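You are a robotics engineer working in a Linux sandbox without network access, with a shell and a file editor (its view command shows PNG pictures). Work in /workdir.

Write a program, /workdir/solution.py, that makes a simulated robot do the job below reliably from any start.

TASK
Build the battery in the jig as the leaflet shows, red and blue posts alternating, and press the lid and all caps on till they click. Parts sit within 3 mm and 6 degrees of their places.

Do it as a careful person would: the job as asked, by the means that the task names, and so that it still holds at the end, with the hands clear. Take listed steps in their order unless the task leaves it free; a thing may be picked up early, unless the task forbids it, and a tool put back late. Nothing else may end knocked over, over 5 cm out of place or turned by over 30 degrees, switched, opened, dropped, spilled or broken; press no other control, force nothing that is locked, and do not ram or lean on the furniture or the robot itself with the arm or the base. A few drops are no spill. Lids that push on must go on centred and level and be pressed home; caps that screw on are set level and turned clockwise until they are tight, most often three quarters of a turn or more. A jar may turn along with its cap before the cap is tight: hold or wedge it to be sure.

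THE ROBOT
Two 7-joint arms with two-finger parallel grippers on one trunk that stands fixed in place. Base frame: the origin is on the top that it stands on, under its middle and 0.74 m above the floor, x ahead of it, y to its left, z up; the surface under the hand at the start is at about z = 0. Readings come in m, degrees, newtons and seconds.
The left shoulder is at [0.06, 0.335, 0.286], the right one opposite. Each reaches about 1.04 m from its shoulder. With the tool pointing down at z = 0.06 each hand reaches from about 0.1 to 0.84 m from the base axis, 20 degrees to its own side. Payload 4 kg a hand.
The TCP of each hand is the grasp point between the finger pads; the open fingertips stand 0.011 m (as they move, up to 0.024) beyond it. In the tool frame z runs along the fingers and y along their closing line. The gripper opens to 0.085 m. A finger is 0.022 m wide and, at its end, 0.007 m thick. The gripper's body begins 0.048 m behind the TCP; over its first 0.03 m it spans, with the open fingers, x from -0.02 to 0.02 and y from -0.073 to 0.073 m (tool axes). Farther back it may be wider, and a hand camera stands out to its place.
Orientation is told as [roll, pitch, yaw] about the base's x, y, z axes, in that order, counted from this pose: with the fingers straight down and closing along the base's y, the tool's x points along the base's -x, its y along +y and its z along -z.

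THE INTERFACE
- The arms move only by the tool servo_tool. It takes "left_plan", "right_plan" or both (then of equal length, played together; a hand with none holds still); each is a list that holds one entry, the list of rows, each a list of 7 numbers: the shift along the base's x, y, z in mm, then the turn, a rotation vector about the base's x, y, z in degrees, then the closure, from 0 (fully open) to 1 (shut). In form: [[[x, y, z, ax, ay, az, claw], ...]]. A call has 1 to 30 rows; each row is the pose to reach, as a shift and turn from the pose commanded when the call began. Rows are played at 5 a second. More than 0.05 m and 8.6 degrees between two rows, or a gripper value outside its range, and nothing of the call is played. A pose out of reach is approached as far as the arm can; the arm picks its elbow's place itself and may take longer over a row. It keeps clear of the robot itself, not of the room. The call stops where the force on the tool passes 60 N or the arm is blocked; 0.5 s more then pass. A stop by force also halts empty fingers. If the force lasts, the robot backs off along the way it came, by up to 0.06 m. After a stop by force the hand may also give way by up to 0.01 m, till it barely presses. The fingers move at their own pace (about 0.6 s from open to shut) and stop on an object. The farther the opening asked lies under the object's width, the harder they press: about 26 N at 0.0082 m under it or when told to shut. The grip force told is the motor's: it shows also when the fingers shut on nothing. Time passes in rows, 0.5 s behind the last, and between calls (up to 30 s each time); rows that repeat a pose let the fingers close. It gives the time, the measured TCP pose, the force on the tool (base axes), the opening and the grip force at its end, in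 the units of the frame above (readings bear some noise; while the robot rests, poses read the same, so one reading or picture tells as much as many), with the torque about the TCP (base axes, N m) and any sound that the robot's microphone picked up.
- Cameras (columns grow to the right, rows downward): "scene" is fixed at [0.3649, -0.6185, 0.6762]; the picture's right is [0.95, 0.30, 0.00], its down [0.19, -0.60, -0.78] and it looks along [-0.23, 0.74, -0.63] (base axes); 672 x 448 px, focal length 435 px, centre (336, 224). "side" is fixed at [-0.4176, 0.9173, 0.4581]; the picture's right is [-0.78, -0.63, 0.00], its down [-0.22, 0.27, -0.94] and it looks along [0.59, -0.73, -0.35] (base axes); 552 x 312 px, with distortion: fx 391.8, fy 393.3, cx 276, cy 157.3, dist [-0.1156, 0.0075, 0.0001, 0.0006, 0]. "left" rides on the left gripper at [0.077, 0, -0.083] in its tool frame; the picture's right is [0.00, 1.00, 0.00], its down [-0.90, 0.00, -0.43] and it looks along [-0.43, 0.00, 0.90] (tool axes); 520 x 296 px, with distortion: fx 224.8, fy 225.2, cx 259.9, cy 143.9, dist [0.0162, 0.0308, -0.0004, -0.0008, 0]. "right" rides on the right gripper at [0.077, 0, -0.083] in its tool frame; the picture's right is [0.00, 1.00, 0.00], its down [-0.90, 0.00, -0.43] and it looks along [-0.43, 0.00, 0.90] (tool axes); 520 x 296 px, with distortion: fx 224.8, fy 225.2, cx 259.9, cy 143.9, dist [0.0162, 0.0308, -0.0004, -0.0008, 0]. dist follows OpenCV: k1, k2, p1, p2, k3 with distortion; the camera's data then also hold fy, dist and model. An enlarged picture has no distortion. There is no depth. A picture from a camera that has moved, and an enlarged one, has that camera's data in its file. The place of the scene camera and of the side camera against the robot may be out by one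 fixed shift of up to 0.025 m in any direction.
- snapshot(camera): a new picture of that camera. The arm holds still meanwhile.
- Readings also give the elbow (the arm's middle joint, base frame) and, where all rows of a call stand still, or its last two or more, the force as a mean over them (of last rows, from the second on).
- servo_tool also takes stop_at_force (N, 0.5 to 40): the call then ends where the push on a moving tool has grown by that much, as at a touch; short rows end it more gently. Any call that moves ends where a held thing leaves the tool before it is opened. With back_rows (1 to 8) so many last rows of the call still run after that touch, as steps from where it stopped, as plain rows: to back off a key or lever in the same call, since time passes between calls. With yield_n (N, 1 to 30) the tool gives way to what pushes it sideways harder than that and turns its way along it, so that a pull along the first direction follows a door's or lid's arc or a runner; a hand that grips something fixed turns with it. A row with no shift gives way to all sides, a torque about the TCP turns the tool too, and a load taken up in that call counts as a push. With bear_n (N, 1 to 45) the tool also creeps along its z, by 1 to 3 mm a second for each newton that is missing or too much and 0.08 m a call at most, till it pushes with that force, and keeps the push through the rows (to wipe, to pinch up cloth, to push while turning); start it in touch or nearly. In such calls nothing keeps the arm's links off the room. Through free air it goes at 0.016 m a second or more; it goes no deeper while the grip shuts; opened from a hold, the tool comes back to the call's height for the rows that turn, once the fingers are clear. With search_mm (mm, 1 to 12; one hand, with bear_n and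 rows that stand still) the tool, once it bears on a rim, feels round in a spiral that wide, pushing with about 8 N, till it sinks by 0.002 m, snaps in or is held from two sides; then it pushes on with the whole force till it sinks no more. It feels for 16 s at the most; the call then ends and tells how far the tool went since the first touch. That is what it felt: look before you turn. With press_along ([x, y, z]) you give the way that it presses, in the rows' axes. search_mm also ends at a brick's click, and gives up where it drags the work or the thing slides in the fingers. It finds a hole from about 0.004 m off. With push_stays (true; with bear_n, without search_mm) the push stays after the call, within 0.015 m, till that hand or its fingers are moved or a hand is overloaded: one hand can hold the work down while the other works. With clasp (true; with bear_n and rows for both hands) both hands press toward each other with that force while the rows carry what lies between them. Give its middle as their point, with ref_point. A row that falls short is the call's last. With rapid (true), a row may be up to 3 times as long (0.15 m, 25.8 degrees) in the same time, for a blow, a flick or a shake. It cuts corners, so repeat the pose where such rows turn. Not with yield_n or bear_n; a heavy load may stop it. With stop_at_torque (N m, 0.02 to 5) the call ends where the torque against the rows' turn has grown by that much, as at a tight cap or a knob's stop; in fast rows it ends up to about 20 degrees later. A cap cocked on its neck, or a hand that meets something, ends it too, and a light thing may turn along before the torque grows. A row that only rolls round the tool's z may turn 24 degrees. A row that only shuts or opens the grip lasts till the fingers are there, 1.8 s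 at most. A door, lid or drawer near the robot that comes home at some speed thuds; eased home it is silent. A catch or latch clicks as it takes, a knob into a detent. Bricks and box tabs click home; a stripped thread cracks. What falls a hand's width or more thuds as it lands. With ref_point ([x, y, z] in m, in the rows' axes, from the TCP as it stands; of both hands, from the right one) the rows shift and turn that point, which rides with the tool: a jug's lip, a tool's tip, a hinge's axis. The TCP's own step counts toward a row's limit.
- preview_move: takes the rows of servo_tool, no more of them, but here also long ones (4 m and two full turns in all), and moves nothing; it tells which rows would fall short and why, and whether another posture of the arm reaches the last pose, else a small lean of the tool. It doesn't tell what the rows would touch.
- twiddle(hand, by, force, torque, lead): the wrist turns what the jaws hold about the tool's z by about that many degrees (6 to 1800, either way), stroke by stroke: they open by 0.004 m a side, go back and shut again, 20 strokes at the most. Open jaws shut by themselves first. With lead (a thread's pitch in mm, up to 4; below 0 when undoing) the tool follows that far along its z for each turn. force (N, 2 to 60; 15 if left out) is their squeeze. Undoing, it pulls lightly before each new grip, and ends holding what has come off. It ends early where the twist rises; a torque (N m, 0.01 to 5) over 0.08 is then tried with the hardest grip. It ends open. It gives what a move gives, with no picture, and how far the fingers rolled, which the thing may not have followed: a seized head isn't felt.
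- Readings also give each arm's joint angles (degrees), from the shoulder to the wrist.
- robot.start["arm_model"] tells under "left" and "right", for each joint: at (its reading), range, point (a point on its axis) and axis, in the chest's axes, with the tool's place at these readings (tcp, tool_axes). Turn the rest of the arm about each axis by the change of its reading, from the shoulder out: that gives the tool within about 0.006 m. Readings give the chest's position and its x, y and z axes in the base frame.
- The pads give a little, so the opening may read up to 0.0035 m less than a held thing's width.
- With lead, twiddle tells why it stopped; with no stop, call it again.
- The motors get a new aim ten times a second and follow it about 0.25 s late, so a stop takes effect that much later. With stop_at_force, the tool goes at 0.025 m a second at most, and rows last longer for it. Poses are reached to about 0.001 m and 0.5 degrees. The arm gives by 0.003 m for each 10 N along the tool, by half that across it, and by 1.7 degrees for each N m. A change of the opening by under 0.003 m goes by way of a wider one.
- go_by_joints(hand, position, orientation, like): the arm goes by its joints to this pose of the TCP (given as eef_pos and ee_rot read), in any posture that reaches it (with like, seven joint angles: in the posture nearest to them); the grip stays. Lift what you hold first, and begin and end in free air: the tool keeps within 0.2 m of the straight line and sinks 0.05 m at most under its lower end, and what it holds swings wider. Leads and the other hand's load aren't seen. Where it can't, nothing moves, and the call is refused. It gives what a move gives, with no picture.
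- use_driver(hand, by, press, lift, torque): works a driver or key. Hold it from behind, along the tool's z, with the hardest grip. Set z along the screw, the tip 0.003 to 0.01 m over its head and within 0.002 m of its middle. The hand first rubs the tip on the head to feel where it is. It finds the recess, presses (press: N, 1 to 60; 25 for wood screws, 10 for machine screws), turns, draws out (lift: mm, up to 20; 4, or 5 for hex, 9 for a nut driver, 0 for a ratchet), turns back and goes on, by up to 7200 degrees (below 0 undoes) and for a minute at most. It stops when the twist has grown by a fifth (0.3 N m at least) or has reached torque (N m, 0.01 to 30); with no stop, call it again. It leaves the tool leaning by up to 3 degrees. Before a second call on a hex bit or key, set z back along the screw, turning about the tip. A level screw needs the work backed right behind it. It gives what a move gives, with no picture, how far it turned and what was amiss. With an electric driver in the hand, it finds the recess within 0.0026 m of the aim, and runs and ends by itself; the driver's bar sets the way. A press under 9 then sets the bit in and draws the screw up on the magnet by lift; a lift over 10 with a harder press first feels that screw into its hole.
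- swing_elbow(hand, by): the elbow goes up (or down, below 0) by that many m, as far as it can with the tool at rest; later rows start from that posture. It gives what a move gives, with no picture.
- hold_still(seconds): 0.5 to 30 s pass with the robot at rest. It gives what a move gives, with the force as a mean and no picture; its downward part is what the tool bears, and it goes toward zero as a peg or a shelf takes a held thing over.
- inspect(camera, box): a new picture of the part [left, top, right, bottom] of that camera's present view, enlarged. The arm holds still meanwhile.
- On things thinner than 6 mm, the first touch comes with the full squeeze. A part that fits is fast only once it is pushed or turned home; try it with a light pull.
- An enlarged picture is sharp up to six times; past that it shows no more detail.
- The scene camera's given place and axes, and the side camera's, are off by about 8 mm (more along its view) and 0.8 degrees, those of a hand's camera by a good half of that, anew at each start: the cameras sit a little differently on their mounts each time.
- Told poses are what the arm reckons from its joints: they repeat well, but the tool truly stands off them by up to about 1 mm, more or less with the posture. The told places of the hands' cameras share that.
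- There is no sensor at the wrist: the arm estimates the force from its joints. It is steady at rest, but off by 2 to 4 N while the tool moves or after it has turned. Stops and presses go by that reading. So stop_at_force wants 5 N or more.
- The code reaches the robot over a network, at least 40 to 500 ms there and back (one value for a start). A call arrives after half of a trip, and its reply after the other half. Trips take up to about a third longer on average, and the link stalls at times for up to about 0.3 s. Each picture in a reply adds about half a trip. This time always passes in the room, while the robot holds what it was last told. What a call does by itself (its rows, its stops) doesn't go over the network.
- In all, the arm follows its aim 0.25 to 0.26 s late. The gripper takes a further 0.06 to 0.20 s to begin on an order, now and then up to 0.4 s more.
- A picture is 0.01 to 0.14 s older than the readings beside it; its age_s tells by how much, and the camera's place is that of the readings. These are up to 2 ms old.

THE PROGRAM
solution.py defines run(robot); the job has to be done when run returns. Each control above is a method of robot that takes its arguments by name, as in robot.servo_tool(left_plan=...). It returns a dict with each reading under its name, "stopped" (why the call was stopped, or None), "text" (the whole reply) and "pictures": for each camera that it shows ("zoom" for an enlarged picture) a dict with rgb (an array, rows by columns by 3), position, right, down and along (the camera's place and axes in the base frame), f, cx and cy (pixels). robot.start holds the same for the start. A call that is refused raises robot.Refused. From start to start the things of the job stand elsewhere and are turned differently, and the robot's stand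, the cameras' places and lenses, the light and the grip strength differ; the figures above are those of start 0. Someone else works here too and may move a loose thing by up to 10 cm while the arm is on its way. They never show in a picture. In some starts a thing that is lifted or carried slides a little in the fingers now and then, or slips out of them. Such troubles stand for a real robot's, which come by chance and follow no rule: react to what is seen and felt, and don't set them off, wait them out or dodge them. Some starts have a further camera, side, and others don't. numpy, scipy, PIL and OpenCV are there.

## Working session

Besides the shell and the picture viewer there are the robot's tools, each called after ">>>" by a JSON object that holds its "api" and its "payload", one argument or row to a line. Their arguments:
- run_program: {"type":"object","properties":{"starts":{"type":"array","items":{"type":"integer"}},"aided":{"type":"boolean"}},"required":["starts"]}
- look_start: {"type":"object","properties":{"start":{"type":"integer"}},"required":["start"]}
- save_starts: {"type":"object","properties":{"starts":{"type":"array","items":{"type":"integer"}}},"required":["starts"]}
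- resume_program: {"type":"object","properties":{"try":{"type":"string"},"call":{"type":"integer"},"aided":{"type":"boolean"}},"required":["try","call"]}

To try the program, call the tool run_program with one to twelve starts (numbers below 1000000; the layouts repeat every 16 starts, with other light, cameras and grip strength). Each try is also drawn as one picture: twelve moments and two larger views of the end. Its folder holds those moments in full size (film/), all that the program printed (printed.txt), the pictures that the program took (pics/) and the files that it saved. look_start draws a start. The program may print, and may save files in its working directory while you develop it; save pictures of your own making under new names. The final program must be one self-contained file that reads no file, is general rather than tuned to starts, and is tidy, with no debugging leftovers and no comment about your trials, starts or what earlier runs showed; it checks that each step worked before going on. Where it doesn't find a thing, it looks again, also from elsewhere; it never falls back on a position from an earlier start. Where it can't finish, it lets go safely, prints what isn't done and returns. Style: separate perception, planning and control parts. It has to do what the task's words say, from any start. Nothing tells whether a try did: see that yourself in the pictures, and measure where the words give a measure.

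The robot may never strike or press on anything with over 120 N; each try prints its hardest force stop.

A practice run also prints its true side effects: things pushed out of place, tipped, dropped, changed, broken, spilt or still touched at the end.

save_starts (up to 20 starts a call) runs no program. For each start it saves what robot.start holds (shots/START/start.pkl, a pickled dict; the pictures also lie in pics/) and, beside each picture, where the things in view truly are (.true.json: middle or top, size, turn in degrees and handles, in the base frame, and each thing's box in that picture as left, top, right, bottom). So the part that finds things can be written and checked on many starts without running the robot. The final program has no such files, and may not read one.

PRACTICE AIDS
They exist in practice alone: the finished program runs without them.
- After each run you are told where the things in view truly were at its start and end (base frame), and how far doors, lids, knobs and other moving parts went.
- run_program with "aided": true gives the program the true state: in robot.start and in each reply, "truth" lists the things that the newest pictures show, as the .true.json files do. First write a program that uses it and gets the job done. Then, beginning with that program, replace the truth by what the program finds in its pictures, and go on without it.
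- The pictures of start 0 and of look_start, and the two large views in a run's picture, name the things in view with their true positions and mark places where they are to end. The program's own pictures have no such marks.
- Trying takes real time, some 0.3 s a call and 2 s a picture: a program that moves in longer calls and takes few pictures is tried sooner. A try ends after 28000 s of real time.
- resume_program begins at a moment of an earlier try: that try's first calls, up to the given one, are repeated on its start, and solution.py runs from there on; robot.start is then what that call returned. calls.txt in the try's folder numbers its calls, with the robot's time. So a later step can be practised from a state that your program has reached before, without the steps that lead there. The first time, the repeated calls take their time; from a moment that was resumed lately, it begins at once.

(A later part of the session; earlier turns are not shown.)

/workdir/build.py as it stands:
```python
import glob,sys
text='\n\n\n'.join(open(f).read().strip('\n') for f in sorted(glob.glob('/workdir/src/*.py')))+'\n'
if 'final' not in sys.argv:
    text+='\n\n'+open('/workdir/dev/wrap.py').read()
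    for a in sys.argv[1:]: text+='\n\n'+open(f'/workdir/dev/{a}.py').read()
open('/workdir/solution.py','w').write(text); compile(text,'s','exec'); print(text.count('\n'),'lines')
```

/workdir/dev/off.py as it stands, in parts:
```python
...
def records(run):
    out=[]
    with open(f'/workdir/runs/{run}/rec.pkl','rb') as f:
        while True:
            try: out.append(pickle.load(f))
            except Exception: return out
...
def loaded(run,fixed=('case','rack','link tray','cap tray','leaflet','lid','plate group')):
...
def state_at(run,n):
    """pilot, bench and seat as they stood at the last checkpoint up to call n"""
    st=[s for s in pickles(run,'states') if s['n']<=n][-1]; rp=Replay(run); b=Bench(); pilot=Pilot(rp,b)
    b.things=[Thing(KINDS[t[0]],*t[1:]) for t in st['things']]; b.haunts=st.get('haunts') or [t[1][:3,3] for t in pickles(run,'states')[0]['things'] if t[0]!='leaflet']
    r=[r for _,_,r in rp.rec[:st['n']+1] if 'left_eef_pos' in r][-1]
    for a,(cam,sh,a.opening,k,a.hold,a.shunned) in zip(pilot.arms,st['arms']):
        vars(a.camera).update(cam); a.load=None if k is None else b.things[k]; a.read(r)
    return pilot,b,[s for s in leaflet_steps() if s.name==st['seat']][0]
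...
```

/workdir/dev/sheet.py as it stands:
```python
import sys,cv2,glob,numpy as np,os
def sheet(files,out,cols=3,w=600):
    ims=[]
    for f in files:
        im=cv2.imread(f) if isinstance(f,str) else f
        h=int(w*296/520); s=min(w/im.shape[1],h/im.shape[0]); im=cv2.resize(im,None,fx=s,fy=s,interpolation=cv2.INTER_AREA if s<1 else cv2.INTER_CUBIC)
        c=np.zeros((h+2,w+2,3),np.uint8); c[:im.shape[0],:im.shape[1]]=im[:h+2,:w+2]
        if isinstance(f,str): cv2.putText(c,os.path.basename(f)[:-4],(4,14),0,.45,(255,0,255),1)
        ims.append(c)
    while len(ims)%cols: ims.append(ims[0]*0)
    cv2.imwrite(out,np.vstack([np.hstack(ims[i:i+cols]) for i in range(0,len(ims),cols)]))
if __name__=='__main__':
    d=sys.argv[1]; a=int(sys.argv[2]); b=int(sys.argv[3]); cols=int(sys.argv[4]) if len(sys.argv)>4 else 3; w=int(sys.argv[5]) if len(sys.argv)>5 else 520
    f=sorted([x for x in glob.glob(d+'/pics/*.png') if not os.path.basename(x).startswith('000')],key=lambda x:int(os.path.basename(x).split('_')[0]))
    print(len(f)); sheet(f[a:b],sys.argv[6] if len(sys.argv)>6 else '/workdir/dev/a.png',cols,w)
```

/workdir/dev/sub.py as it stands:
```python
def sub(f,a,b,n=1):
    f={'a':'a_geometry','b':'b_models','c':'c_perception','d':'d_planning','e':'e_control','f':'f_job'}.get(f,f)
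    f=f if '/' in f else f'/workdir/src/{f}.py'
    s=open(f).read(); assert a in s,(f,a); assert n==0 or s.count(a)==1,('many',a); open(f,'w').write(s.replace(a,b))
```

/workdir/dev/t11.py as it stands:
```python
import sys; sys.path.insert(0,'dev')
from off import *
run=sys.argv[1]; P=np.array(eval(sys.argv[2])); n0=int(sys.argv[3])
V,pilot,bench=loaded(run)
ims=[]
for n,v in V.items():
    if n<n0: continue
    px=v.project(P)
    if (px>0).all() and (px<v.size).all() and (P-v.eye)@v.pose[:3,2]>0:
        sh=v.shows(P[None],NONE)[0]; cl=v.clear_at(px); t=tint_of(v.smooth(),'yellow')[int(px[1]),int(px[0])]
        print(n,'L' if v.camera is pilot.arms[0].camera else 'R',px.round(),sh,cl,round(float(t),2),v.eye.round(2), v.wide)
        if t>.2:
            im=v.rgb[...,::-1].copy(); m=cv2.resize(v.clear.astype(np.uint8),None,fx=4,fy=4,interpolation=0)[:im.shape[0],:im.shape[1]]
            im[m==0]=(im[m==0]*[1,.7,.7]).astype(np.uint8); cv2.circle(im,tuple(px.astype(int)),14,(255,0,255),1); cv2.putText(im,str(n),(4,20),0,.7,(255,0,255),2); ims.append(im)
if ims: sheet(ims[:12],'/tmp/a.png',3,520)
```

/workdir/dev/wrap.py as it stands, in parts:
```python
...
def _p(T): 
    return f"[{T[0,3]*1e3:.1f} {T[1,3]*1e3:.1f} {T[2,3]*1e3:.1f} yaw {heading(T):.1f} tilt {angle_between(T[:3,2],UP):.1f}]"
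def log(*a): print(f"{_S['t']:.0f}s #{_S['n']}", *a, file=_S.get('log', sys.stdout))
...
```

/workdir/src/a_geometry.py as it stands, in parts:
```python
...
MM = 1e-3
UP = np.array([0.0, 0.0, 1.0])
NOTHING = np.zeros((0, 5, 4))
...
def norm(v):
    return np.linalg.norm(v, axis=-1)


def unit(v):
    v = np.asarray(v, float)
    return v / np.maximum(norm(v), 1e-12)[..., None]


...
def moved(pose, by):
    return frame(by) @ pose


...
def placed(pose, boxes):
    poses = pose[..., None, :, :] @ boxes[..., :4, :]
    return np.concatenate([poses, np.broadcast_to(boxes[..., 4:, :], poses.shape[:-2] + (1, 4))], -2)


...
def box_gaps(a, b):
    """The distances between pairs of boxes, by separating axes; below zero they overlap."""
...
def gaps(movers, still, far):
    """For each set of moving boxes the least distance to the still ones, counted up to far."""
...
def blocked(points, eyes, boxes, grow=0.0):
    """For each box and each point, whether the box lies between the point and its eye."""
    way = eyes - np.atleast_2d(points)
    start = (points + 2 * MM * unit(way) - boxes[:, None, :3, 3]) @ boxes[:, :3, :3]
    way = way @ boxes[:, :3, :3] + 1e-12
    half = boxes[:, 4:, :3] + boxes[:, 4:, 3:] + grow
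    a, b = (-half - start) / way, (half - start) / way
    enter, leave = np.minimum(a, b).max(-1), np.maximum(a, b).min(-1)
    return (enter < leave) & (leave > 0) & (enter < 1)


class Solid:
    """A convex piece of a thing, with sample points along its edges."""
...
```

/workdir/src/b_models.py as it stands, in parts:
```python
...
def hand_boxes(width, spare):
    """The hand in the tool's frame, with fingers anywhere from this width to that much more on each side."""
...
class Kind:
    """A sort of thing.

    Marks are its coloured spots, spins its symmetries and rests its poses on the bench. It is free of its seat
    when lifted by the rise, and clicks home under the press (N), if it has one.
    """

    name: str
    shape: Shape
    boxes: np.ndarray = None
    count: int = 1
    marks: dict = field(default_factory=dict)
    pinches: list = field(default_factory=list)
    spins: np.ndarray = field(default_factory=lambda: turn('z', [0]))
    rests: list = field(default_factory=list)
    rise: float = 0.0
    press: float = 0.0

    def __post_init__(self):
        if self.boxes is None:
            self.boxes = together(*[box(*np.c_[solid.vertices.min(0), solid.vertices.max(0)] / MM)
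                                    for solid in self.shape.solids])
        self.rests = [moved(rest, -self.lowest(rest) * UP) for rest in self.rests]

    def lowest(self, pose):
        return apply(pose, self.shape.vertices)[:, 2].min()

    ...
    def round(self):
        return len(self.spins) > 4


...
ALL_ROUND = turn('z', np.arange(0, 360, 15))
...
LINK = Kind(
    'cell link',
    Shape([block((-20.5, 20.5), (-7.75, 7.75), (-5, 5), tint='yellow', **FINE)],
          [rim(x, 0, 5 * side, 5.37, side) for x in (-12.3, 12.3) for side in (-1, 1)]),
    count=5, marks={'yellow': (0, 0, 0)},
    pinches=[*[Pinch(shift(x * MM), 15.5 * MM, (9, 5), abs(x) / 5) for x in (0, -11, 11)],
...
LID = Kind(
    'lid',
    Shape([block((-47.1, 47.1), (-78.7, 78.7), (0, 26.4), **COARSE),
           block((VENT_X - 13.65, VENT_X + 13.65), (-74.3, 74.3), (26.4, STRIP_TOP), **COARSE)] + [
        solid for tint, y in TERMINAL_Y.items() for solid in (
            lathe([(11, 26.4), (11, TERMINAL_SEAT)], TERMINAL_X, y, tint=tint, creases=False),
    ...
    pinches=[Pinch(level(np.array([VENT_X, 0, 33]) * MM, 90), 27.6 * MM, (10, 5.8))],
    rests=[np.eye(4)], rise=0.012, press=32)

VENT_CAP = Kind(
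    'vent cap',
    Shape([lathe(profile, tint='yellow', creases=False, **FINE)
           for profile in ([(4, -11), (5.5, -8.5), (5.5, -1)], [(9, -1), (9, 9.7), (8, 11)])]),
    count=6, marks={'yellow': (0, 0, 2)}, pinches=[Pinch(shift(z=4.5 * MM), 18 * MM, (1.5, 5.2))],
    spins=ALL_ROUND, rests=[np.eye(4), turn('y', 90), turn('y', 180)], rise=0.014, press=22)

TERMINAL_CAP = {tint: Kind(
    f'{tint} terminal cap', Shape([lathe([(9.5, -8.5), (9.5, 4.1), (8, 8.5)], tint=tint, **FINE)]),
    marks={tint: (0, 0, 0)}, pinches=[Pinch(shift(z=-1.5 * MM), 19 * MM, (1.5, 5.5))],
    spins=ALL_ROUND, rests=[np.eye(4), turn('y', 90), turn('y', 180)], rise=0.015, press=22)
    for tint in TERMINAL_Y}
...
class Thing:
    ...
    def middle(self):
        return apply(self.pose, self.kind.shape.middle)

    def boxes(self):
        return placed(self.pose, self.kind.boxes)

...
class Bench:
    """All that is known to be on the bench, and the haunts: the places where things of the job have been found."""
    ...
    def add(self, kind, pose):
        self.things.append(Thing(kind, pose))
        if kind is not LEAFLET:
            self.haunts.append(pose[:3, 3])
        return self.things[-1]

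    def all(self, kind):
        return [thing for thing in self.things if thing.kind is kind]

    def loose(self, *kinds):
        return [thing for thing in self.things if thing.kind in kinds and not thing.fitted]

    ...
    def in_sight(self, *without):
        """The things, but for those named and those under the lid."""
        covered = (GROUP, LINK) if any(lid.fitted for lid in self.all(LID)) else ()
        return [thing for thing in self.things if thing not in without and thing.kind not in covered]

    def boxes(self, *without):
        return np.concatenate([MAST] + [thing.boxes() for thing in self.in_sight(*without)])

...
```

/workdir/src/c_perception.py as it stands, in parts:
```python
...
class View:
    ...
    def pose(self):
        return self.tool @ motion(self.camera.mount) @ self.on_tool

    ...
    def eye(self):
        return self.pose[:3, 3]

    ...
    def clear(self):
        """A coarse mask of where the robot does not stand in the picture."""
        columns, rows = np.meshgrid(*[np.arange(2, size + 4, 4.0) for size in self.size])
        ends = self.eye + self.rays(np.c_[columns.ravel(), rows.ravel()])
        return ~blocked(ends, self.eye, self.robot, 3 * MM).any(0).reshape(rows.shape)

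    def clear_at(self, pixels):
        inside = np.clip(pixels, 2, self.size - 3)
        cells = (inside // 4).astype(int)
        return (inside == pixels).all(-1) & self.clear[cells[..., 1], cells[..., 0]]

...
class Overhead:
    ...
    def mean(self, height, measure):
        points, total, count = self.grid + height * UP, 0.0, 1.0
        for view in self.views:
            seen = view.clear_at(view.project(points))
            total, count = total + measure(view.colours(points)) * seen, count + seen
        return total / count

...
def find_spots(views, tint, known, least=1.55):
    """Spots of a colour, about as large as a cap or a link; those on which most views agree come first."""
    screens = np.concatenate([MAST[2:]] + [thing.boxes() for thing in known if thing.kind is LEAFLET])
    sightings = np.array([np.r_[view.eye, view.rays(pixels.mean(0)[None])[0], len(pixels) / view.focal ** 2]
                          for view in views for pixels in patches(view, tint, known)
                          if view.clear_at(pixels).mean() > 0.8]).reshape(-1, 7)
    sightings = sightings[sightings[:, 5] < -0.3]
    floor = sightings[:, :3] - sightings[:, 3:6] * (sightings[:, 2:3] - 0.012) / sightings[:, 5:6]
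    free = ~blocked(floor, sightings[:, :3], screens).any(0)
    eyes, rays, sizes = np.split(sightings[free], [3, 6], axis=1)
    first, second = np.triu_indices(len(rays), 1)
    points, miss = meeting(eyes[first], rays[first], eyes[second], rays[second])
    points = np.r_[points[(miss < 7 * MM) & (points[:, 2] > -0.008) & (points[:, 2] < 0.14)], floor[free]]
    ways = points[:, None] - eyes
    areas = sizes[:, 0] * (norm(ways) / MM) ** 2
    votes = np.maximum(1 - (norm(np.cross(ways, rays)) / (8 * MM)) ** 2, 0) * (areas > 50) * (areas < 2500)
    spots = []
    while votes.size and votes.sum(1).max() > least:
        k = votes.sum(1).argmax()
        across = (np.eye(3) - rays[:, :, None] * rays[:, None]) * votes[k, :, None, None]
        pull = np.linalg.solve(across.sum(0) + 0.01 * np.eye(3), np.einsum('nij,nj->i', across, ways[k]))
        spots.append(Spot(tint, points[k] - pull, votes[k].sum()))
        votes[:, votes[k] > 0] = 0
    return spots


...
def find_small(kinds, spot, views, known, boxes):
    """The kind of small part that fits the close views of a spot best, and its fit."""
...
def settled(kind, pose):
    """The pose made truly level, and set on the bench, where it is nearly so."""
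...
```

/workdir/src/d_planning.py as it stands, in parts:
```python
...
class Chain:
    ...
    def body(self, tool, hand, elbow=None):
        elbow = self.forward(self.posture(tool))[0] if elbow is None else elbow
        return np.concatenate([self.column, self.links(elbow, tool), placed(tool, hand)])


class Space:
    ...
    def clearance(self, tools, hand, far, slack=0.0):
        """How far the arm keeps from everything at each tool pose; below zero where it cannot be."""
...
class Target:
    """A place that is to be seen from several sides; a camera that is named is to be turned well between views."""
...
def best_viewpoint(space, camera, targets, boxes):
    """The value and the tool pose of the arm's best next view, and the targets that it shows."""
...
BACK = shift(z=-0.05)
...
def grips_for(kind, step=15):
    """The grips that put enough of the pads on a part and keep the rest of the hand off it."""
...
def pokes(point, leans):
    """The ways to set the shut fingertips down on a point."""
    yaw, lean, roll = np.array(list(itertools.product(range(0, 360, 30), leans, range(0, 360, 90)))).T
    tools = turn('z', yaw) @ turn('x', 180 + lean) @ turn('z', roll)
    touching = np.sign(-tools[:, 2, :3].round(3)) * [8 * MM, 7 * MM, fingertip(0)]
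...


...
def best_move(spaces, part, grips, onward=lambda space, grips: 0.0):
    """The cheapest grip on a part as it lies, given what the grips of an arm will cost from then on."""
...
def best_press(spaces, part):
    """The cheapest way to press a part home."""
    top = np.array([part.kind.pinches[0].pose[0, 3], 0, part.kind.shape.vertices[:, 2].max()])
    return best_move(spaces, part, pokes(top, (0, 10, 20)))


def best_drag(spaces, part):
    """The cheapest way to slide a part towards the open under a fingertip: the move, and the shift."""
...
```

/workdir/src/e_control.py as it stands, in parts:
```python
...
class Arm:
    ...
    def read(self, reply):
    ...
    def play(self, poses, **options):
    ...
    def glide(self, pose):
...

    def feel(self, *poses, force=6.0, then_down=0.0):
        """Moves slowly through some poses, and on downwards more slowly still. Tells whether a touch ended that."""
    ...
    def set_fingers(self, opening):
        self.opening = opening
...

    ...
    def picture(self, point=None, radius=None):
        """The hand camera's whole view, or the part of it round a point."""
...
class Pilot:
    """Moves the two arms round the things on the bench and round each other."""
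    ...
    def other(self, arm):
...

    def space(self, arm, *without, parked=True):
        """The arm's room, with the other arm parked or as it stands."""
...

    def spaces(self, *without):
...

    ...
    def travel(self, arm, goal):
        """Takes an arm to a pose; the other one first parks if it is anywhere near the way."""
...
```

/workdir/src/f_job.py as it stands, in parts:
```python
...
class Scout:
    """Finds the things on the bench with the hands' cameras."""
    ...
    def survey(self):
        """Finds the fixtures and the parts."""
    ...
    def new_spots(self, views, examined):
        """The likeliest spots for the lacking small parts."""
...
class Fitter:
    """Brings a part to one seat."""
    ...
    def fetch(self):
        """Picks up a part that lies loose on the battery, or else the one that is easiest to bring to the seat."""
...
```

```bash
cd /workdir && for r in 018_start6 019_start18 019_start26 020_start17 021_start23 021_start27 021_start30; do echo == $r; grep -v " go \|swing\|refit\|advance" runs/$r/log.txt | grep -B2 -A4 "pop\|snap, snap" | sed 's/stopped in row \([0-9]*\).*/STOP\1/; s/  */ /g' | cut -c1-130; done; grep -H "snap, snap" runs/*/log.txt | cut -c1-200; python3 - <<'E'
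import sys; sys.path.insert(0,'dev')
from off import *
R=records('021_start25')
for n in (369,639): print(R[n][2]['heard'], R[n][2]['text'][-900:])
E
```

```text
== 018_start6
591s #364 reply [0.2063, -0.1393, 0.1441] F [0.1, 0.1, 0.5] w 0.018 STOP7
591s #364 lower off [ 0.5 -0.6 3.4] 
594s #365 reply [0.2061, -0.1391, 0.1427] F [-0.8, 0.7, 1.4] w 0.018 heard: snap, pop | STOP10
595s #366 reply [0.2062, -0.1391, 0.1426] F [-0.5, 0.5, 0.6] w 0.0275 heard: snap
595s #366 set_fingers 27.0 -> 27.5 F [-0.5, 0.5, 0.6] 
596s #369 fill DONE vent cap of cell 1 cpu 3.7
596s #369 take right vent cap [137.6 -685.3 11.0 yaw -163.9 tilt 0.0] w 18 lean 15 in tool [-9.2 0. 25.1]
--
699s #431 reply [0.2036, -0.1925, 0.1437] F [-0.2, 0.8, -1.4] w 0.018 heard: snap | STOP6
699s #431 lower off [-0.4 -0.6 2.4] 
701s #432 reply [0.2041, -0.1919, 0.1433] F [-0.8, -0.8, -0.3] w 0.018 heard: pop | STOP7
702s #433 reply [0.2039, -0.1922, 0.1433] F [-0.5, -0.7, -0.6] w 0.0275 heard: snap
702s #433 set_fingers 27.0 -> 27.5 F [-0.5, -0.7, -0.6] 
704s #436 fill DONE vent cap of cell 3 cpu 2.3
704s #436 take right vent cap [25.8 -628.0 11.0 yaw -154.0 tilt 0.0] w 18 lean 15 in tool [-9.2 0. 25.1]
--
730s #454 take left vent cap [206.5 -214.0 117.7 yaw -72.2 tilt 0.0] w 18 lean 0 in tool [-0. -0. 25.2]
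747s #461 set_fingers 0.0 -> 17.6 F [-1.1, 2.0, -0.4] 
750s #462 reply [0.2061, -0.212, 0.1768] F [-0.1, 0.2, -1.2] w 0.0176 heard: pop
750s #462 put left seat [205.3 -211.5 115.2 yaw -90.0 tilt 0.0] lean 0
756s #469 reply [0.206, -0.2119, 0.1449] F [-0.6, 0.7, 0.6] w 0.0176 STOP6
756s #469 lower off [ 0. -0.9 4.6] 
758s #470 reply [0.206, -0.2121, 0.1438] F [0.1, 0.4, -0.2] w 0.0176 heard: snap | STOP11
== 019_start18
1350s #578 reply [0.1967, 0.0737, 0.1374] F [1.6, -1.8, 0.2] w 0.0175 STOP6
1350s #578 lower off [ 0.4 -0.7 3.8] 
1352s #579 reply [0.1966, 0.0737, 0.1338] F [-0.8, -0.2, 0.2] w 0.0175 heard: snap, pop | STOP10
1354s #580 reply [0.1966, 0.0737, 0.1337] F [-1.0, 0.0, 0.8] w 0.0268 heard: snap
1354s #580 set_fingers 26.5 -> 26.8 F [-1.0, 0.0, 0.8] 
1355s #582 fill DONE vent cap of cell 6 clicks 7 cpu 11.6
1355s #582 take left red terminal cap [212.8 -325.4 8.5 yaw 44.1 tilt 0.0] w 19 lean 15 in tool [ 0.4 0. 19.2]
== 019_start26
824s #409 reply [0.2065, -0.232, 0.1467] F [-1.1, -0.3, 0.3] w 0.0176 STOP7
824s #409 lower off [-0.4 -0.5 2.8] 
827s #410 reply [0.2068, -0.2318, 0.1451] F [-0.7, 1.6, 1.5] w 0.0176 heard: snap, pop | STOP11
829s #411 reply [0.2068, -0.2319, 0.1451] F [1.3, 0.1, 1.6] w 0.0267 heard: snap
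829s #411 set_fingers 26.6 -> 26.7 F [1.3, 0.1, 1.6] 
830s #413 fill DONE vent cap of cell 5 clicks 6 cpu 2.2
830s #413 take left vent cap [89.5 -266.6 11.0 yaw -113.2 tilt 180.0] w 18 lean 25 in tool [-5.9 0. 21.1]
== 020_start17
1204s #558 reply [0.1656, 0.0626, 0.1342] F [-1.2, 1.3, 1.6] w 0.0184 STOP7
1204s #558 lower off [-0.2 -0.5 2.6] 
1206s #559 reply [0.1656, 0.0632, 0.1327] F [1.5, 0.0, 0.4] w 0.0184 heard: snap, pop | STOP9
1208s #560 reply [0.1657, 0.0624, 0.1324] F [0.7, 0.6, -0.1] w 0.0248 heard: snap
1208s #560 set_fingers 24.4 -> 24.8 F [0.7, 0.6, -0.1] 
1209s #562 fill DONE red terminal cap clicks 8 cpu 0.8
1209s #562 take left blue terminal cap [216.4 -118.9 8.5 yaw -69.8 tilt 0.0] w 19 lean 15 in tool [-0.4 0. 19.2]
== 021_start23
739s #311 reply [0.2049, -0.1393, 0.1463] F [0.1, 0.9, 1.0] w 0.0175 STOP4
739s #311 lower off [-0.3 -0. 4.6] 
742s #312 reply [0.2053, -0.139, 0.145] F [-0.6, 0.2, 1.8] w 0.0175 heard: snap, pop | STOP7
743s #313 reply [0.2053, -0.139, 0.1449] F [0.2, -0.7, 0.7] w 0.0264 heard: snap
743s #313 set_fingers 26.5 -> 26.4 F [0.2, -0.7, 0.7] 
745s #315 fill DONE vent cap of cell 1 clicks 2 cpu 2.9
745s #315 take right vent cap [437.2 -514.4 11.0 yaw -152.2 tilt 0.0] w 18 lean 15 in tool [-9.2 -0. 25.1]
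== 021_start27
913s #430 reply [0.2085, 0.1817, 0.1472] F [0.1, -0.4, 1.8] w 0.018 STOP6
913s #430 lower off [ 0.3 -0.1 3.5] 
915s #431 reply [0.2082, 0.1819, 0.1459] F [0.2, 0.5, -0.5] w 0.018 heard: pop | STOP8
916s #432 reply [0.2082, 0.182, 0.1459] F [0.1, 0.7, -1.4] w 0.0272 heard: snap, snap
916s #432 set_fingers 27.0 -> 27.2 F [0.1, 0.7, -1.4] 
917s #434 fill DONE vent cap of cell 4 clicks 5 cpu 1.9
917s #434 take left vent cap [37.2 -193.8 11.0 yaw 117.8 tilt 0.0] w 18 lean 15 in tool [-9.2 0. 25.1]
927s #438 set_fingers 0.0 -> 18.0 F [1.2, -1.2, 0.1] 
== 021_start30
874s #440 reply [0.2071, -0.0392, 0.1443] F [-0.5, -0.4, 2.1] w 0.0179 STOP5
874s #440 lower off [ 0.1 -0.8 3.5] 
876s #441 reply [0.2074, -0.0392, 0.1437] F [-0.5, 1.0, 2.8] w 0.0179 heard: snap, pop | STOP9
878s #442 set_fingers 26.9 -> 26.4 F [0.0, 0.6, -0.4] 
879s #444 press [206.8 -39.1 119.0 yaw -150.0 tilt 0.0]
886s #446 reply [0.2078, -0.0397, 0.1541] F [0.5, 1.0, 3.1] w 0.0 STOP23
887s #448 press [206.2 -39.2 119.2 yaw -150.0 tilt 0.0]
--
896s #452 take left vent cap [206.6 -39.4 119.3 yaw -150.0 tilt 0.0] w 18 lean 0 in tool [ 0. 0. 25.2]
902s #456 set_fingers 0.0 -> 17.9 F [-0.1, 0.5, 0.4] 
905s #457 reply [0.2067, -0.0393, 0.1788] F [0.0, 1.1, -1.0] w 0.0179 heard: pop
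905s #457 put left seat [206.1 -38.6 115.2 yaw -150.0 tilt 0.0] lean 0
909s #462 reply [0.206, -0.0391, 0.1456] F [0.1, 1.1, 2.0] w 0.0179 STOP6
909s #462 lower off [ 0.1 -0.5 3.8] 
912s #463 reply [0.2064, -0.0388, 0.1429] F [-0.2, -0.6, 1.4] w 0.0179 STOP10
runs/021_start27/log.txt:916s #432   reply [0.2082, 0.182, 0.1459] F [0.1, 0.7, -1.4] w 0.0272 heard: snap, snap
snap, pop 2, -0.0387, 0.1416]
left_ee_rot: [2.1, 0.3, 89.8]
left_ft_force: [-1.1, 0.9, 3.5]
left_torque: [-0.13, -0.16, -0.09]
left_grip_width: 0.018
left_grasp_force: 25.1
left_joint angles: [49.6, 26.6, -23.2, 108.9, 11.0, 47.4, 12.1]
left_elbow: [0.1848, 0.192, 0.663]
right_eef_pos: [0.2898, -0.7285, 0.3503]
right_ee_rot: [-0.3, -0.5, 151.4]
right_ft_force: [-1.3, -0.4, -1.9]
right_torque: [-0.03, -0.12, 0.08]
right_grip_width: 0.0367
right_grasp_force: 0.0
right_joint angles: [-52.7, 20.8, 11.6, 73.1, -4.0, 87.2, 35.2]
right_elbow: [0.147, -0.453, 0.679]
left joints allow a turn about the tool's z of: [220.0, -240.0]
chest position: [0.0001, -0.0, 0.2857]
chest axes: [[1.0, 0.0, 0.0], [0.0, 1.0, 0.0], [0.0, 0.0, 1.0]]
heard: snap, pop
stopped in row 11 (left hand): the force on the tool changed by as much as was asked; the commanded pose now lies on the row's line, as far along as the tool got
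snap, pop .2067, -0.0367, 0.1539]
left_ee_rot: [-0.1, -0.2, 0.1]
left_ft_force: [-0.2, 0.6, 4.7]
left_torque: [0.1, -0.05, 0.19]
left_grip_width: 0.0
left_grasp_force: 15.1
left_joint angles: [59.4, 23.2, -11.7, 109.3, 6.4, 48.0, 105.5]
left_elbow: [0.1489, 0.1909, 0.6731]
right_eef_pos: [0.2892, -0.7281, 0.3504]
right_ee_rot: [0.0, 0.2, -90.1]
right_ft_force: [0.2, -0.9, -0.1]
right_torque: [0.26, 0.1, -0.22]
right_grip_width: 0.0847
right_grasp_force: 0.1
right_joint angles: [-74.3, 22.0, -21.9, 72.7, 7.9, 86.9, 143.3]
right_elbow: [0.0969, -0.4809, 0.677]
left joints allow a turn about the tool's z of: [130.0, -330.0]
chest position: [0.0001, -0.0, 0.2857]
chest axes: [[1.0, 0.0, 0.0], [0.0, 1.0, 0.0], [0.0, 0.0, 1.0]]
heard: snap, pop
stopped in row 22 (left hand): the force on the tool changed by as much as was asked; the commanded pose now lies on the row's line, as far along as the tool got
```

```bash
cd /workdir && grep "heard\|DONE\|TROUBLE\| press " runs/021_start30/log.txt | sed 's/stopped in row \([0-9]*\).*/STOP\1/; s/  */ /g' | cut -c1-130 | tail -32; echo; for r in 018_start6 019_start18 019_start21 019_start26 020_start17 021_start19 021_start20 021_start23 021_start24 021_start25 021_start27 021_start30; do echo == $r; grep -v " go \|swing\|refit\|advance" runs/$r/log.txt | grep -B6 "DONE lid" | grep -v "take\|put\|set_fingers 0.0" | sed 's/stopped in row \([0-9]*\).*/STOP\1/; s/  */ /g' | cut -c1-130; done
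```

```text
518s #248 fill DONE plate group in cell 6 clicks 0 cpu 13.3
543s #262 fill DONE cell link 1-2 clicks 0 cpu 1.8
567s #276 fill DONE cell link 3-4 clicks 0 cpu 1.8
599s #292 fill DONE cell link 5-6 clicks 0 cpu 1.5
641s #313 fill DONE cell link 2-3 clicks 0 cpu 1.2
666s #319 __init__ TROUBLE a cell link is not where it was 
743s #360 fill DONE cell link 4-5 clicks 0 cpu 21.0
755s #367 __init__ TROUBLE a lid has slipped out of the fingers 
852s #427 reply [0.2064, -0.095, 0.1301] F [1.1, 1.1, 0.4] w 0.028 heard: snap | STOP13
854s #430 fill DONE lid clicks 1 cpu 6.1
876s #441 reply [0.2074, -0.0392, 0.1437] F [-0.5, 1.0, 2.8] w 0.0179 heard: snap, pop | STOP9
879s #444 press [206.8 -39.1 119.0 yaw -150.0 tilt 0.0]
887s #448 press [206.2 -39.2 119.2 yaw -150.0 tilt 0.0]
905s #457 reply [0.2067, -0.0393, 0.1788] F [0.0, 1.1, -1.0] w 0.0179 heard: pop
913s #464 reply [0.2064, -0.0388, 0.1428] F [0.4, -0.3, 0.0] w 0.0264 heard: snap
915s #466 fill DONE vent cap of cell 1 clicks 1 cpu 7.1
937s #477 reply [0.2061, -0.0622, 0.144] F [-0.3, 1.7, 3.1] w 0.0176 heard: snap | STOP10
940s #480 fill DONE vent cap of cell 2 clicks 2 cpu 3.2
963s #491 reply [0.2072, -0.0894, 0.1422] F [-0.5, 2.2, 0.4] w 0.0176 heard: snap | STOP9
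964s #492 reply [0.2072, -0.0895, 0.1421] F [-0.3, 1.4, -0.7] w 0.0264 heard: snap
965s #494 fill DONE vent cap of cell 3 clicks 4 cpu 2.6
987s #505 reply [0.2092, -0.1152, 0.1446] F [0.1, -0.1, -0.1] w 0.0179 heard: snap | STOP10
990s #508 fill DONE vent cap of cell 4 clicks 5 cpu 1.7
1008s #519 reply [0.209, -0.1415, 0.1428] F [0.3, 0.0, 0.7] w 0.0176 heard: snap | STOP10
1011s #522 fill DONE vent cap of cell 5 clicks 6 cpu 1.5
1099s #558 reply [0.2149, -0.1767, 0.1335] F [-0.4, 1.9, 0.1] w 0.0176 heard: snap | STOP8
1102s #561 fill DONE vent cap of cell 6 clicks 7 cpu 9.0
1129s #574 reply [0.1741, -0.0417, 0.1325] F [-0.1, 0.5, -1.7] w 0.028 heard: snap
1130s #576 fill DONE red terminal cap clicks 8 cpu 1.1
1154s #591 press [170.2 -162.0 113.2 yaw 105.0 tilt 0.0]
1172s #595 reply [0.1703, -0.1629, 0.147] F [0.7, 0.4, 1.4] w 0.0 heard: snap | STOP24
1174s #597 fill DONE blue terminal cap clicks 9 cpu 1.7

== 018_start6
564s #346 reply [0.2055, -0.1986, 0.1324] F [-1.4, 1.4, 1.6] w 0.0281 STOP7
564s #346 lower off [-0.2 1.1 0.1] 
568s #347 reply [0.2055, -0.1984, 0.13] F [-0.1, 2.5, 0.8] w 0.0281 heard: snap | STOP13
569s #348 set_fingers 37.1 -> 37.6 F [-0.2, 1.8, -0.6] 
571s #351 fill DONE lid cpu 4.6
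== 019_start18
1099s #467 reply [0.205, 0.1506, 0.1318] F [0.6, 0.1, 0.5] w 0.0279 STOP7
1099s #467 lower off [ 0.8 -0.8 1.3] 
1102s #468 reply [0.2051, 0.1511, 0.1276] F [1.1, -10.4, 28.2] w 0.0279 heard: snap
1103s #469 set_fingers 36.9 -> 36.8 F [1.0, -1.0, 0.8] 
1104s #471 fill DONE lid clicks 1 cpu 0.7
== 019_start21
667s #312 reply [0.206, -0.1009, 0.1338] F [1.3, 0.5, -1.2] w 0.0281 STOP7
667s #312 lower off [-0.1 1.3 1.4] 
670s #313 reply [0.206, -0.1003, 0.1314] F [-1.2, 4.0, 0.5] w 0.0281 heard: snap | STOP11
671s #314 set_fingers 37.1 -> 37.6 F [-0.1, 0.1, 0.9] 
673s #316 fill DONE lid clicks 1 cpu 1.1
== 019_start26
623s #318 reply [0.2063, -0.1941, 0.1341] F [-1.4, -1.0, -0.3] w 0.028 STOP7
623s #318 lower off [-0.2 0.2 0.6] 
626s #319 reply [0.2063, -0.1937, 0.1297] F [-0.9, -0.8, 1.8] w 0.028 heard: snap | STOP10
627s #320 set_fingers 37.0 -> 36.8 F [-0.3, -0.2, 0.0] 
629s #322 fill DONE lid clicks 1 cpu 1.7
== 020_start17
886s #417 reply [0.2058, -0.0003, 0.1325] F [0.6, -0.9, -0.9] w 0.0281 STOP9
886s #417 lower off [ 0. 0.3 -0.4] 
889s #418 reply [0.2057, -0.0007, 0.1313] F [0.0, -0.2, 0.3] w 0.0281 heard: snap | STOP11
890s #419 set_fingers 37.1 -> 37.6 F [0.1, -0.7, 0.1] 
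892s #421 fill DONE lid clicks 1 cpu 1.2
== 021_start19
753s #361 reply [0.2061, -0.0988, 0.132] F [2.5, -1.2, 1.4] w 0.028 STOP7
753s #361 lower off [0.8 0.8 0.4] 
756s #362 reply [0.2067, -0.0988, 0.1278] F [2.0, 3.0, 1.6] w 0.028 heard: snap | STOP12
757s #363 set_fingers 37.0 -> 36.7 F [-1.2, 1.1, 0.3] 
758s #365 fill DONE lid clicks 1 cpu 0.9
== 021_start20
987s #435 reply [0.2059, 0.2001, 0.132] F [1.7, -0.4, -0.4] w 0.0279 STOP9
987s #435 lower off [ 0.7 -0.6 0.3] 
990s #436 reply [0.2061, 0.2001, 0.1308] F [0.3, -0.1, 2.9] w 0.0279 heard: snap | STOP13
992s #437 set_fingers 36.9 -> 36.4 F [0.3, 0.1, -0.8] 
993s #439 fill DONE lid clicks 1 cpu 1.2
== 021_start23
695s #293 reply [0.2061, -0.1876, 0.1333] F [-1.2, 0.6, -1.3] w 0.0281 STOP8
695s #293 lower off [ 0.2 -0.4 0.2] 
698s #294 reply [0.2057, -0.1875, 0.1317] F [-0.3, -1.4, 1.3] w 0.0281 heard: snap | STOP13
700s #295 set_fingers 37.1 -> 37.7 F [0.5, -1.1, 0.6] 
702s #297 fill DONE lid clicks 1 cpu 2.8
== 021_start24
933s #410 reply [0.206, 0.1999, 0.1323] F [-0.6, -1.0, 2.5] w 0.028 STOP8
933s #410 lower off [0.3 0.2 0.6] 
936s #411 reply [0.2062, 0.2011, 0.1277] F [-0.5, -8.1, 22.0] w 0.028 heard: snap
937s #412 set_fingers 37.0 -> 36.7 F [1.0, -0.9, -3.0] 
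939s #414 fill DONE lid clicks 1 cpu 1.2
== 021_start25
858s #352 reply [0.2057, -0.1004, 0.132] F [0.7, -0.4, 0.1] w 0.0279 STOP8
858s #352 lower off [0.2 0.6 0.1] 
861s #353 reply [0.2058, -0.1003, 0.1277] F [0.3, 0.0, 0.0] w 0.0279 heard: snap | STOP12
863s #354 set_fingers 36.9 -> 36.7 F [0.6, -0.4, -0.8] 
865s #356 fill DONE lid clicks 1 cpu 0.9
== 021_start27
795s #369 reply [0.2059, 0.2025, 0.1323] F [-1.0, -0.3, 2.1] w 0.0281 STOP7
795s #369 lower off [0.7 0.6 1.1] 
798s #370 reply [0.2061, 0.202, 0.131] F [-2.5, -12.1, 29.8] w 0.0281 heard: snap
800s #371 set_fingers 37.1 -> 37.6 F [-0.2, -1.1, -2.1] 
801s #373 fill DONE lid clicks 1 cpu 0.8
== 021_start30
848s #426 reply [0.2064, -0.0943, 0.1336] F [0.8, 0.2, 0.4] w 0.028 STOP7
848s #426 lower off [0.4 0.7 0.4] 
852s #427 reply [0.2064, -0.095, 0.1301] F [1.1, 1.1, 0.4] w 0.028 heard: snap | STOP13
853s #428 set_fingers 37.0 -> 36.8 F [1.4, -0.5, 0.6] 
854s #430 fill DONE lid clicks 1 cpu 6.1
```

```bash
cd /workdir && python3 - <<'E'
exec(open('dev/sub.py').read())
sub('a','''    enter, leave = np.minimum(a, b).max(-1), np.maximum(a, b).min(-1)
    return (enter < leave) & (leave > 0) & (enter < 1)
''','''    enter, leave = np.minimum(a, b).max(-1), np.maximum(a, b).min(-1)
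    off_axis = np.abs(start[..., 0] * way[..., 1] - start[..., 1] * way[..., 0]) / norm(way[..., :2])
    girth = norm(boxes[:, 4:, :2]) + boxes[:, 4:, 3] + grow
    return (enter < leave) & (leave > 0) & (enter < 1) & (off_axis < girth)
''')
sub('c','''        """A coarse mask of where the robot does not stand in the picture."""
        columns, rows = np.meshgrid(*[np.arange(2, size + 4, 4.0) for size in self.size])
        ends = self.eye + self.rays(np.c_[columns.ravel(), rows.ravel()])
''','''        """A coarse mask of where the robot does not stand before the bench."""
        columns, rows = np.meshgrid(*[np.arange(2, size + 4, 4.0) for size in self.size])
        rays = self.rays(np.c_[columns.ravel(), rows.ravel()])
        ends = self.eye + rays / np.maximum(-rays[:, 2:] / max(self.eye[2] - 0.015, 0.12), 1)
''')
sub('c','view.clear_at(pixels).mean() > 0.8','view.clear_at(pixels).mean() > 0.6')
E
python3 dev/t11.py 021_start24 "(0.019,0.278,0.009)" 434 | head -12
cat > dev/t13.py <<'E'
import sys; sys.path.insert(0,'dev')
from off import *
run='021_start24'
V,_,_=loaded(run); pilot,bench,seat=state_at(run,435); sc=Scout(pilot,bench)
vs=[V[n] for n in (437,439,442)]
spots=sc.new_spots(vs,[]); print(spots)
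k,f=find_small([LINK,VENT_CAP],spots[0],vs,bench.in_sight(),bench.boxes()); print(k.name,f.support,f.pose)
t=Target(spots[0].point,.035)
for arm in pilot.arms: print(best_viewpoint(pilot.space(arm),arm.camera,[t],np.concatenate([bench.boxes(),pilot.other(arm).body()]))[:2])
for th in bench.loose(VENT_CAP): bench.things.remove(th)
part=bench.add(k,settled(k,f.pose)); F=Fitter(pilot,sc,bench,seat)
F.take=lambda arm,part,tool,w: print('take',arm.side,tool,w); F.drag=lambda p: print('drag',best_drag(pilot.spaces(p),p))
F.fetch()
E
python3 dev/t13.py
```

```text
437 R [297.  54.] True False 0.89 [-0.06  0.24  0.33] False
439 R [165. 102.] True True 0.76 [0.16 0.25 0.33] False
442 R [337. 188.] True True 0.82 [0.06 0.03 0.33] False
450 R [56. 34.] False False 0.0 [0.21 0.31 0.25] False
464 R [56. 25.] False False 0.78 [0.21 0.29 0.26] False
478 R [58. 20.] True True 0.75 [0.21 0.26 0.26] False
504 L [74. 42.] True True 0.79 [0.2  0.21 0.28] False
512 L [86. 84.] True True 0.77 [ 0.13 -0.07  0.47] True
515 L [72. 86.] True True 0.73 [ 0.29 -0.    0.47] True
517 L [58. 81.] True True 0.71 [0.4  0.12 0.47] True
520 L [49. 73.] True True 0.65 [0.46 0.27 0.47] True
522 L [43. 57.] False False 0.0 [0.45 0.44 0.47] True
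[Spot(tint='yellow', point=array([0.0188, 0.2809, 0.0085]), votes=np.float64(1.9999813216721793))]
vent cap 0.9765258215962441 [[-0.194  -0.9003 -0.3896  0.0193]
 [-0.0418 -0.3892  0.9202  0.2795]
 [-0.9801  0.1948  0.0379  0.0074]
 [ 0.      0.      0.      1.    ]]
(np.float64(0.040024623025284096), array([[-0.2801,  0.9511, -0.1306,  0.2236],
       [ 0.8619,  0.309 ,  0.4019,  0.1828],
       [ 0.4226,  0.    , -0.9063,  0.16  ],
       [ 0.    ,  0.    ,  0.    ,  1.    ]]))
(np.float64(0.18986283620813799), array([[-0.3686,  0.9135, -0.1719,  0.1145],
       [ 0.828 ,  0.4067,  0.3861,  0.1872],
       [ 0.4226,  0.    , -0.9063,  0.16  ],
       [ 0.    ,  0.    ,  0.    ,  1.    ]]))
drag (Move(cost=inf, arm=None, tool=None, width=None, part=None), None)
```

```bash
cd /workdir && cat >> dev/t13.py <<'E'
spaces=pilot.spaces(part)
slides, obstacles = 0.035 * ALL_ROUND[:, :3, 0], np.concatenate([spaces[0].obstacles, spaces[0].chain.column])
print(np.array([gaps(placed(moved(part.pose, share * slides + 2 * MM * UP), part.kind.boxes), obstacles, MM) for share in (0,0.3, 0.6, 1)]).round(4))
top = np.r_[part.middle[:2], 2 * part.middle[2] - part.kind.lowest(part.pose)]
ways = pokes(top, range(0, 61, 15)); print(top)
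for sp in spaces:
    c=sp.clearance(ways.poses,hand_boxes(0.,0.),5*MM); c2=sp.clearance(ways.poses@BACK,hand_boxes(0.,0.),5*MM); print((c>0).sum(),(c>-1).sum(),c.max(),((c>0)&(c2>0)).sum())
E
python3 dev/t13.py | tail -12
```

```text
drag (Move(cost=inf, arm=None, tool=None, width=None, part=None), None)
[[-0.0021 -0.0021 -0.0021 -0.0021 -0.0021 -0.0021 -0.0021 -0.0021 -0.0021 -0.0021 -0.0021 -0.0021 -0.0021 -0.0021 -0.0021 -0.0021 -0.0021 -0.0021 -0.0021 -0.0021
  -0.0021 -0.0021 -0.0021 -0.0021]
 [-0.0047 -0.0067 -0.0079 -0.0096 -0.0112 -0.0123 -0.0126 -0.0123 -0.0112 -0.0096 -0.0074 -0.0049 -0.0021  0.0006  0.001   0.001   0.001   0.001   0.001   0.001
   0.001   0.001   0.0004 -0.0023]
 [-0.0099 -0.0145 -0.0177 -0.0189 -0.0203 -0.0224 -0.0231 -0.0224 -0.0203 -0.017  -0.0126 -0.0076 -0.0021  0.001   0.001   0.001   0.001   0.001   0.001   0.001
   0.001   0.001   0.0009 -0.0046]
 [-0.0131 -0.022  -0.0296 -0.0329 -0.0296 -0.024  -0.024  -0.024  -0.024  -0.024  -0.0196 -0.0112 -0.0021  0.001   0.001   0.001   0.001   0.001   0.001   0.001
   0.001   0.001   0.001  -0.004 ]]
[0.0193 0.2795 0.018 ]
0 48 -0.0006501148284074609 0
0 168 -0.0006501148284074609 0
```

```bash
cd /workdir && python3 - <<'E'
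exec(open('dev/sub.py').read())
sub('d','''    ways = pokes(top, range(0, 61, 15))
    for slide in slides[free][np.argsort(-room[free])][:8]:
        moves = []
''','''    for ahead, slide in itertools.product((0, 4 * MM), slides[free][np.argsort(-room[free])][:8]):
        ways, moves = pokes(top + ahead * unit(slide), range(0, 61, 15)), []
''')
sub('d','''    top = np.array([part.kind.pinches[0].pose[0, 3], 0, part.kind.shape.vertices[:, 2].max()])
    return best_move(spaces, part, pokes(top, (0, 10, 20)))
''','''    return best_move(spaces, part, pokes(np.multiply(part.kind.button, MM), (0, 10, 20)))
''')
sub('b','''    when lifted by the rise, and clicks home under the press (N), if it has one.''','''    when lifted by the rise. If it has a press (N), it clicks home under that, and the button is a place for it.''')
sub('b','''    press: float = 0.0
''','''    press: float = 0.0
    button: tuple = None
''')
sub('b','rise=0.012, press=32)','rise=0.012, press=32, button=(-19, 0, 26.4))')
sub('b','rise=0.014, press=22)','rise=0.014, press=22, button=(0, 0, 11))')
sub('b','rise=0.015, press=22)','rise=0.015, press=22, button=(0, 0, 8.5))')
E
python3 dev/t13.py | grep -A5 drag
cat > dev/p_click.py <<'E'
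def _probe(robot):
    bench = Bench(); pilot = Pilot(robot, bench); scout = Scout(pilot, bench); scout.survey()
    lid = bench.all(LID)[0]; vents = sorted(bench.all(VENT_CAP), key=lambda t: -t.pose[1, 3]); blue = bench.all(TERMINAL_CAP['blue'])[0]
    def push(arm, F):
        rows = np.array([moved(arm.tool, -d * UP) for d in np.arange(1, 31) * 0.6 * MM])
        z = arm.tool[2, 3]; r = arm.play(rows, stop_at_force=F); log('PUSH', F, r.get('heard'), r['stopped'] and r['stopped'][:20])
    def poke(part, forces):
        move = best_press(pilot.spaces(part), part); arm = pilot.arms[move.arm]; arm.opening = 0.0
        log('POKE', part.kind.name, _p(part.pose), move.cost)
        pilot.travel(arm, move.tool @ BACK); arm.feel(move.tool, then_down=0.012)
        for F in forces: push(arm, F)
        arm.glide(move.tool @ BACK); arm.read(robot.hold_still(seconds=2))
    def pull(part, forces):
        move = best_move(pilot.spaces(part), part, grips_for(part.kind)); arm = pilot.arms[move.arm]; arm.opening = move.width + 0.009
        log('PULL', part.kind.name, _p(part.pose), move.cost)
        pilot.travel(arm, move.tool @ BACK); arm.feel(move.tool); arm.set_fingers(0.0)
        for F in (5, 8, 12, 16, 20, 30):
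            r = arm.play(np.array([moved(arm.tool, d * UP) for d in np.arange(1, 13) * 0.5 * MM]), stop_at_force=F); log('PULLING', F, r.get('heard'), r['stopped'] and r['stopped'][:20])
            if r.get('heard'): break
        for F in forces: push(arm, F); log('WAIT', robot.hold_still(seconds=2).get('heard'))
        arm.set_fingers(move.width + 0.009); arm.glide(move.tool @ BACK)
    poke(lid, (8, 12, 16, 20, 24, 28, 32, 36, 40))
    poke(vents[0], (12, 16, 20, 24, 28, 32, 36, 40))
    poke(lid, (8, 12, 16, 20, 24, 28, 32))
    poke(vents[3], (20, 30, 40))
    poke(blue, (16, 20, 24, 28, 32, 36, 40))
    poke(lid, (8, 12, 16, 20, 24, 28, 32))
    pull(vents[2], (5, 7, 9, 12, 15, 18, 22))
    poke(vents[2], (8, 12, 16, 20))
    pull(blue, (5, 7, 9, 12, 15, 18, 22))
    poke(blue, (8, 12, 16, 20))
    log('clicks', pilot.clicks)
if 'start25' in os.getcwd(): _run = _probe
E
python3 build.py p_click
```

```text
drag (Move(cost=inf, arm=None, tool=None, width=None, part=None), None)
[[-0.0021 -0.0021 -0.0021 -0.0021 -0.0021 -0.0021 -0.0021 -0.0021 -0.0021 -0.0021 -0.0021 -0.0021 -0.0021 -0.0021 -0.0021 -0.0021 -0.0021 -0.0021 -0.0021 -0.0021
  -0.0021 -0.0021 -0.0021 -0.0021]
 [-0.0047 -0.0067 -0.0079 -0.0096 -0.0112 -0.0123 -0.0126 -0.0123 -0.0112 -0.0096 -0.0074 -0.0049 -0.0021  0.0006  0.001   0.001   0.001   0.001   0.001   0.001
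   0.001   0.001   0.0004 -0.0023]
 [-0.0099 -0.0145 -0.0177 -0.0189 -0.0203 -0.0224 -0.0231 -0.0224 -0.0203 -0.017  -0.0126 -0.0076 -0.0021  0.001   0.001   0.001   0.001   0.001   0.001   0.001
2215 lines
```

```bash
cd /workdir && cat >> dev/t13.py <<'E'
for d in (4,8):
  ways = pokes(top+[0,-d*MM,0], range(0, 61, 15))
  for sp in spaces:
    c=sp.clearance(ways.poses,hand_boxes(0.,0.),5*MM); c2=sp.clearance(ways.poses@BACK,hand_boxes(0.,0.),5*MM); print(d,(c>0).sum(),(c>-1).sum(),c.max(),((c>0)&(c2>0)).sum())
    for k in np.argsort(-c)[:4]:
        T=ways.poses[k]; h=np.concatenate([placed(T,hand_boxes(0.,0.)),sp.chain.body(T,NOTHING)[3:]]); ob=sp.obstacles
        G=np.array([[box_gaps(a[None],b[None])[0] for b in ob] for a in h]); i,j=np.unravel_index(G.argmin(),G.shape)
        print(c[k].round(4),c2[k].round(4),T[:3,2].round(2),T[:3,0].round(2),i,ob[j][:3,3],ob[j][4])
E
python3 dev/t13.py | tail -20
```

```text
4 1 48 0.0029309530173486694 0
0.0029 -0.0078 [-0.43  0.75 -0.5 ] [-0.25  0.43  0.87] 11 [0.2005 0.201  0.0902] [0.0471 0.0787 0.0132 0.    ]
-0.0007 -0.0255 [ 0.    0.87 -0.5 ] [-1. -0. -0.] 14 [-0.1  0.   0.4] [0.     0.     0.3162 0.026 ]
-0.0007 -0.019 [-0.43  0.75 -0.5 ] [0.87 0.5  0.  ] 10 [0.2005 0.201  0.0902] [0.0471 0.0787 0.0132 0.    ]
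-0.0007 -0.0255 [ 0.    0.87 -0.5 ] [1. 0. 0.] 14 [-0.1  0.   0.4] [0.     0.     0.3162 0.026 ]
4 0 168 -0.0006501148284074609 0
-0.0007 -0.0345 [-0.75  0.43 -0.5 ] [-0.5  -0.87 -0.  ] 11 [0.2005 0.201  0.0902] [0.0471 0.0787 0.0132 0.    ]
-0.0007 -0.0345 [-0.75  0.43 -0.5 ] [0.5  0.87 0.  ] 10 [0.2005 0.201  0.0902] [0.0471 0.0787 0.0132 0.    ]
-0.0007 -0.036 [-0.87  0.   -0.5 ] [ 0. -1. -0.] 10 [0.2005 0.201  0.0902] [0.0471 0.0787 0.0132 0.    ]
-0.0007 -0.036 [-0.87  0.   -0.5 ] [0. 1. 0.] 11 [0.2005 0.201  0.0902] [0.0471 0.0787 0.0132 0.    ]
8 7 48 0.005 6
0.005 -0.0078 [-0.43  0.75 -0.5 ] [-0.25  0.43  0.87] 11 [0.2005 0.201  0.0902] [0.0471 0.0787 0.0132 0.    ]
0.0033 0.005 [ 0.61  0.35 -0.71] [-0.5   0.87 -0.  ] 13 [-0.1  0.   0.4] [0.     0.     0.3162 0.026 ]
0.0033 0.005 [ 0.61  0.35 -0.71] [ 0.5  -0.87  0.  ] 13 [-0.1  0.   0.4] [0.     0.     0.3162 0.026 ]
0.0023 0.005 [ 0.75  0.43 -0.5 ] [0.43 0.25 0.87] 14 [-0.1  0.   0.4] [0.     0.     0.3162 0.026 ]
8 1 168 0.0005227769237598542 0
0.0005 -0.0034 [ 0.25  0.43 -0.87] [-0.43 -0.75 -0.5 ] 4 [0.0201 0.33   0.0375] [0.04   0.035  0.0375 0.004 ]
-0.0007 -0.0345 [-0.75  0.43 -0.5 ] [-0.5  -0.87 -0.  ] 11 [0.2005 0.201  0.0902] [0.0471 0.0787 0.0132 0.    ]
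-0.0007 -0.037 [-0.87  0.   -0.5 ] [ 0. -1. -0.] 10 [0.2005 0.201  0.0902] [0.0471 0.0787 0.0132 0.    ]
-0.0007 -0.0345 [-0.75  0.43 -0.5 ] [0.5  0.87 0.  ] 10 [0.2005 0.201  0.0902] [0.0471 0.0787 0.0132 0.    ]
```

```bash
cd /workdir && python3 - <<'E'
exec(open('dev/sub.py').read())
sub('d','itertools.product((0, 4 * MM), slides','itertools.product((0, 4 * MM, 8 * MM), slides')
E
python3 dev/t13.py | grep -A7 drag | cut -c1-200 | head -5; python3 build.py p_click
```

```text
drag (Move(cost=np.float64(9.577431513501384), arm=0, tool=array([[ 0.5   , -0.6124,  0.6124,  0.0067],
       [-0.866 , -0.3536,  0.3536,  0.2657],
       [ 0.    , -0.7071, -0.7071,  0.041 ],
       [ 0.    ,  0.    ,  0.    ,  1.    ]]), width=0.0, part=Thing(kind=Kind(name='vent cap', shape=<off.Shape object at 0x7f73d4645950>, boxes=array([[[ 1.    ,  0.    ,  0.    ,  0.    ],
        [ 0.    ,  1.    ,  0.    ,  0.    ],
2215 lines
```

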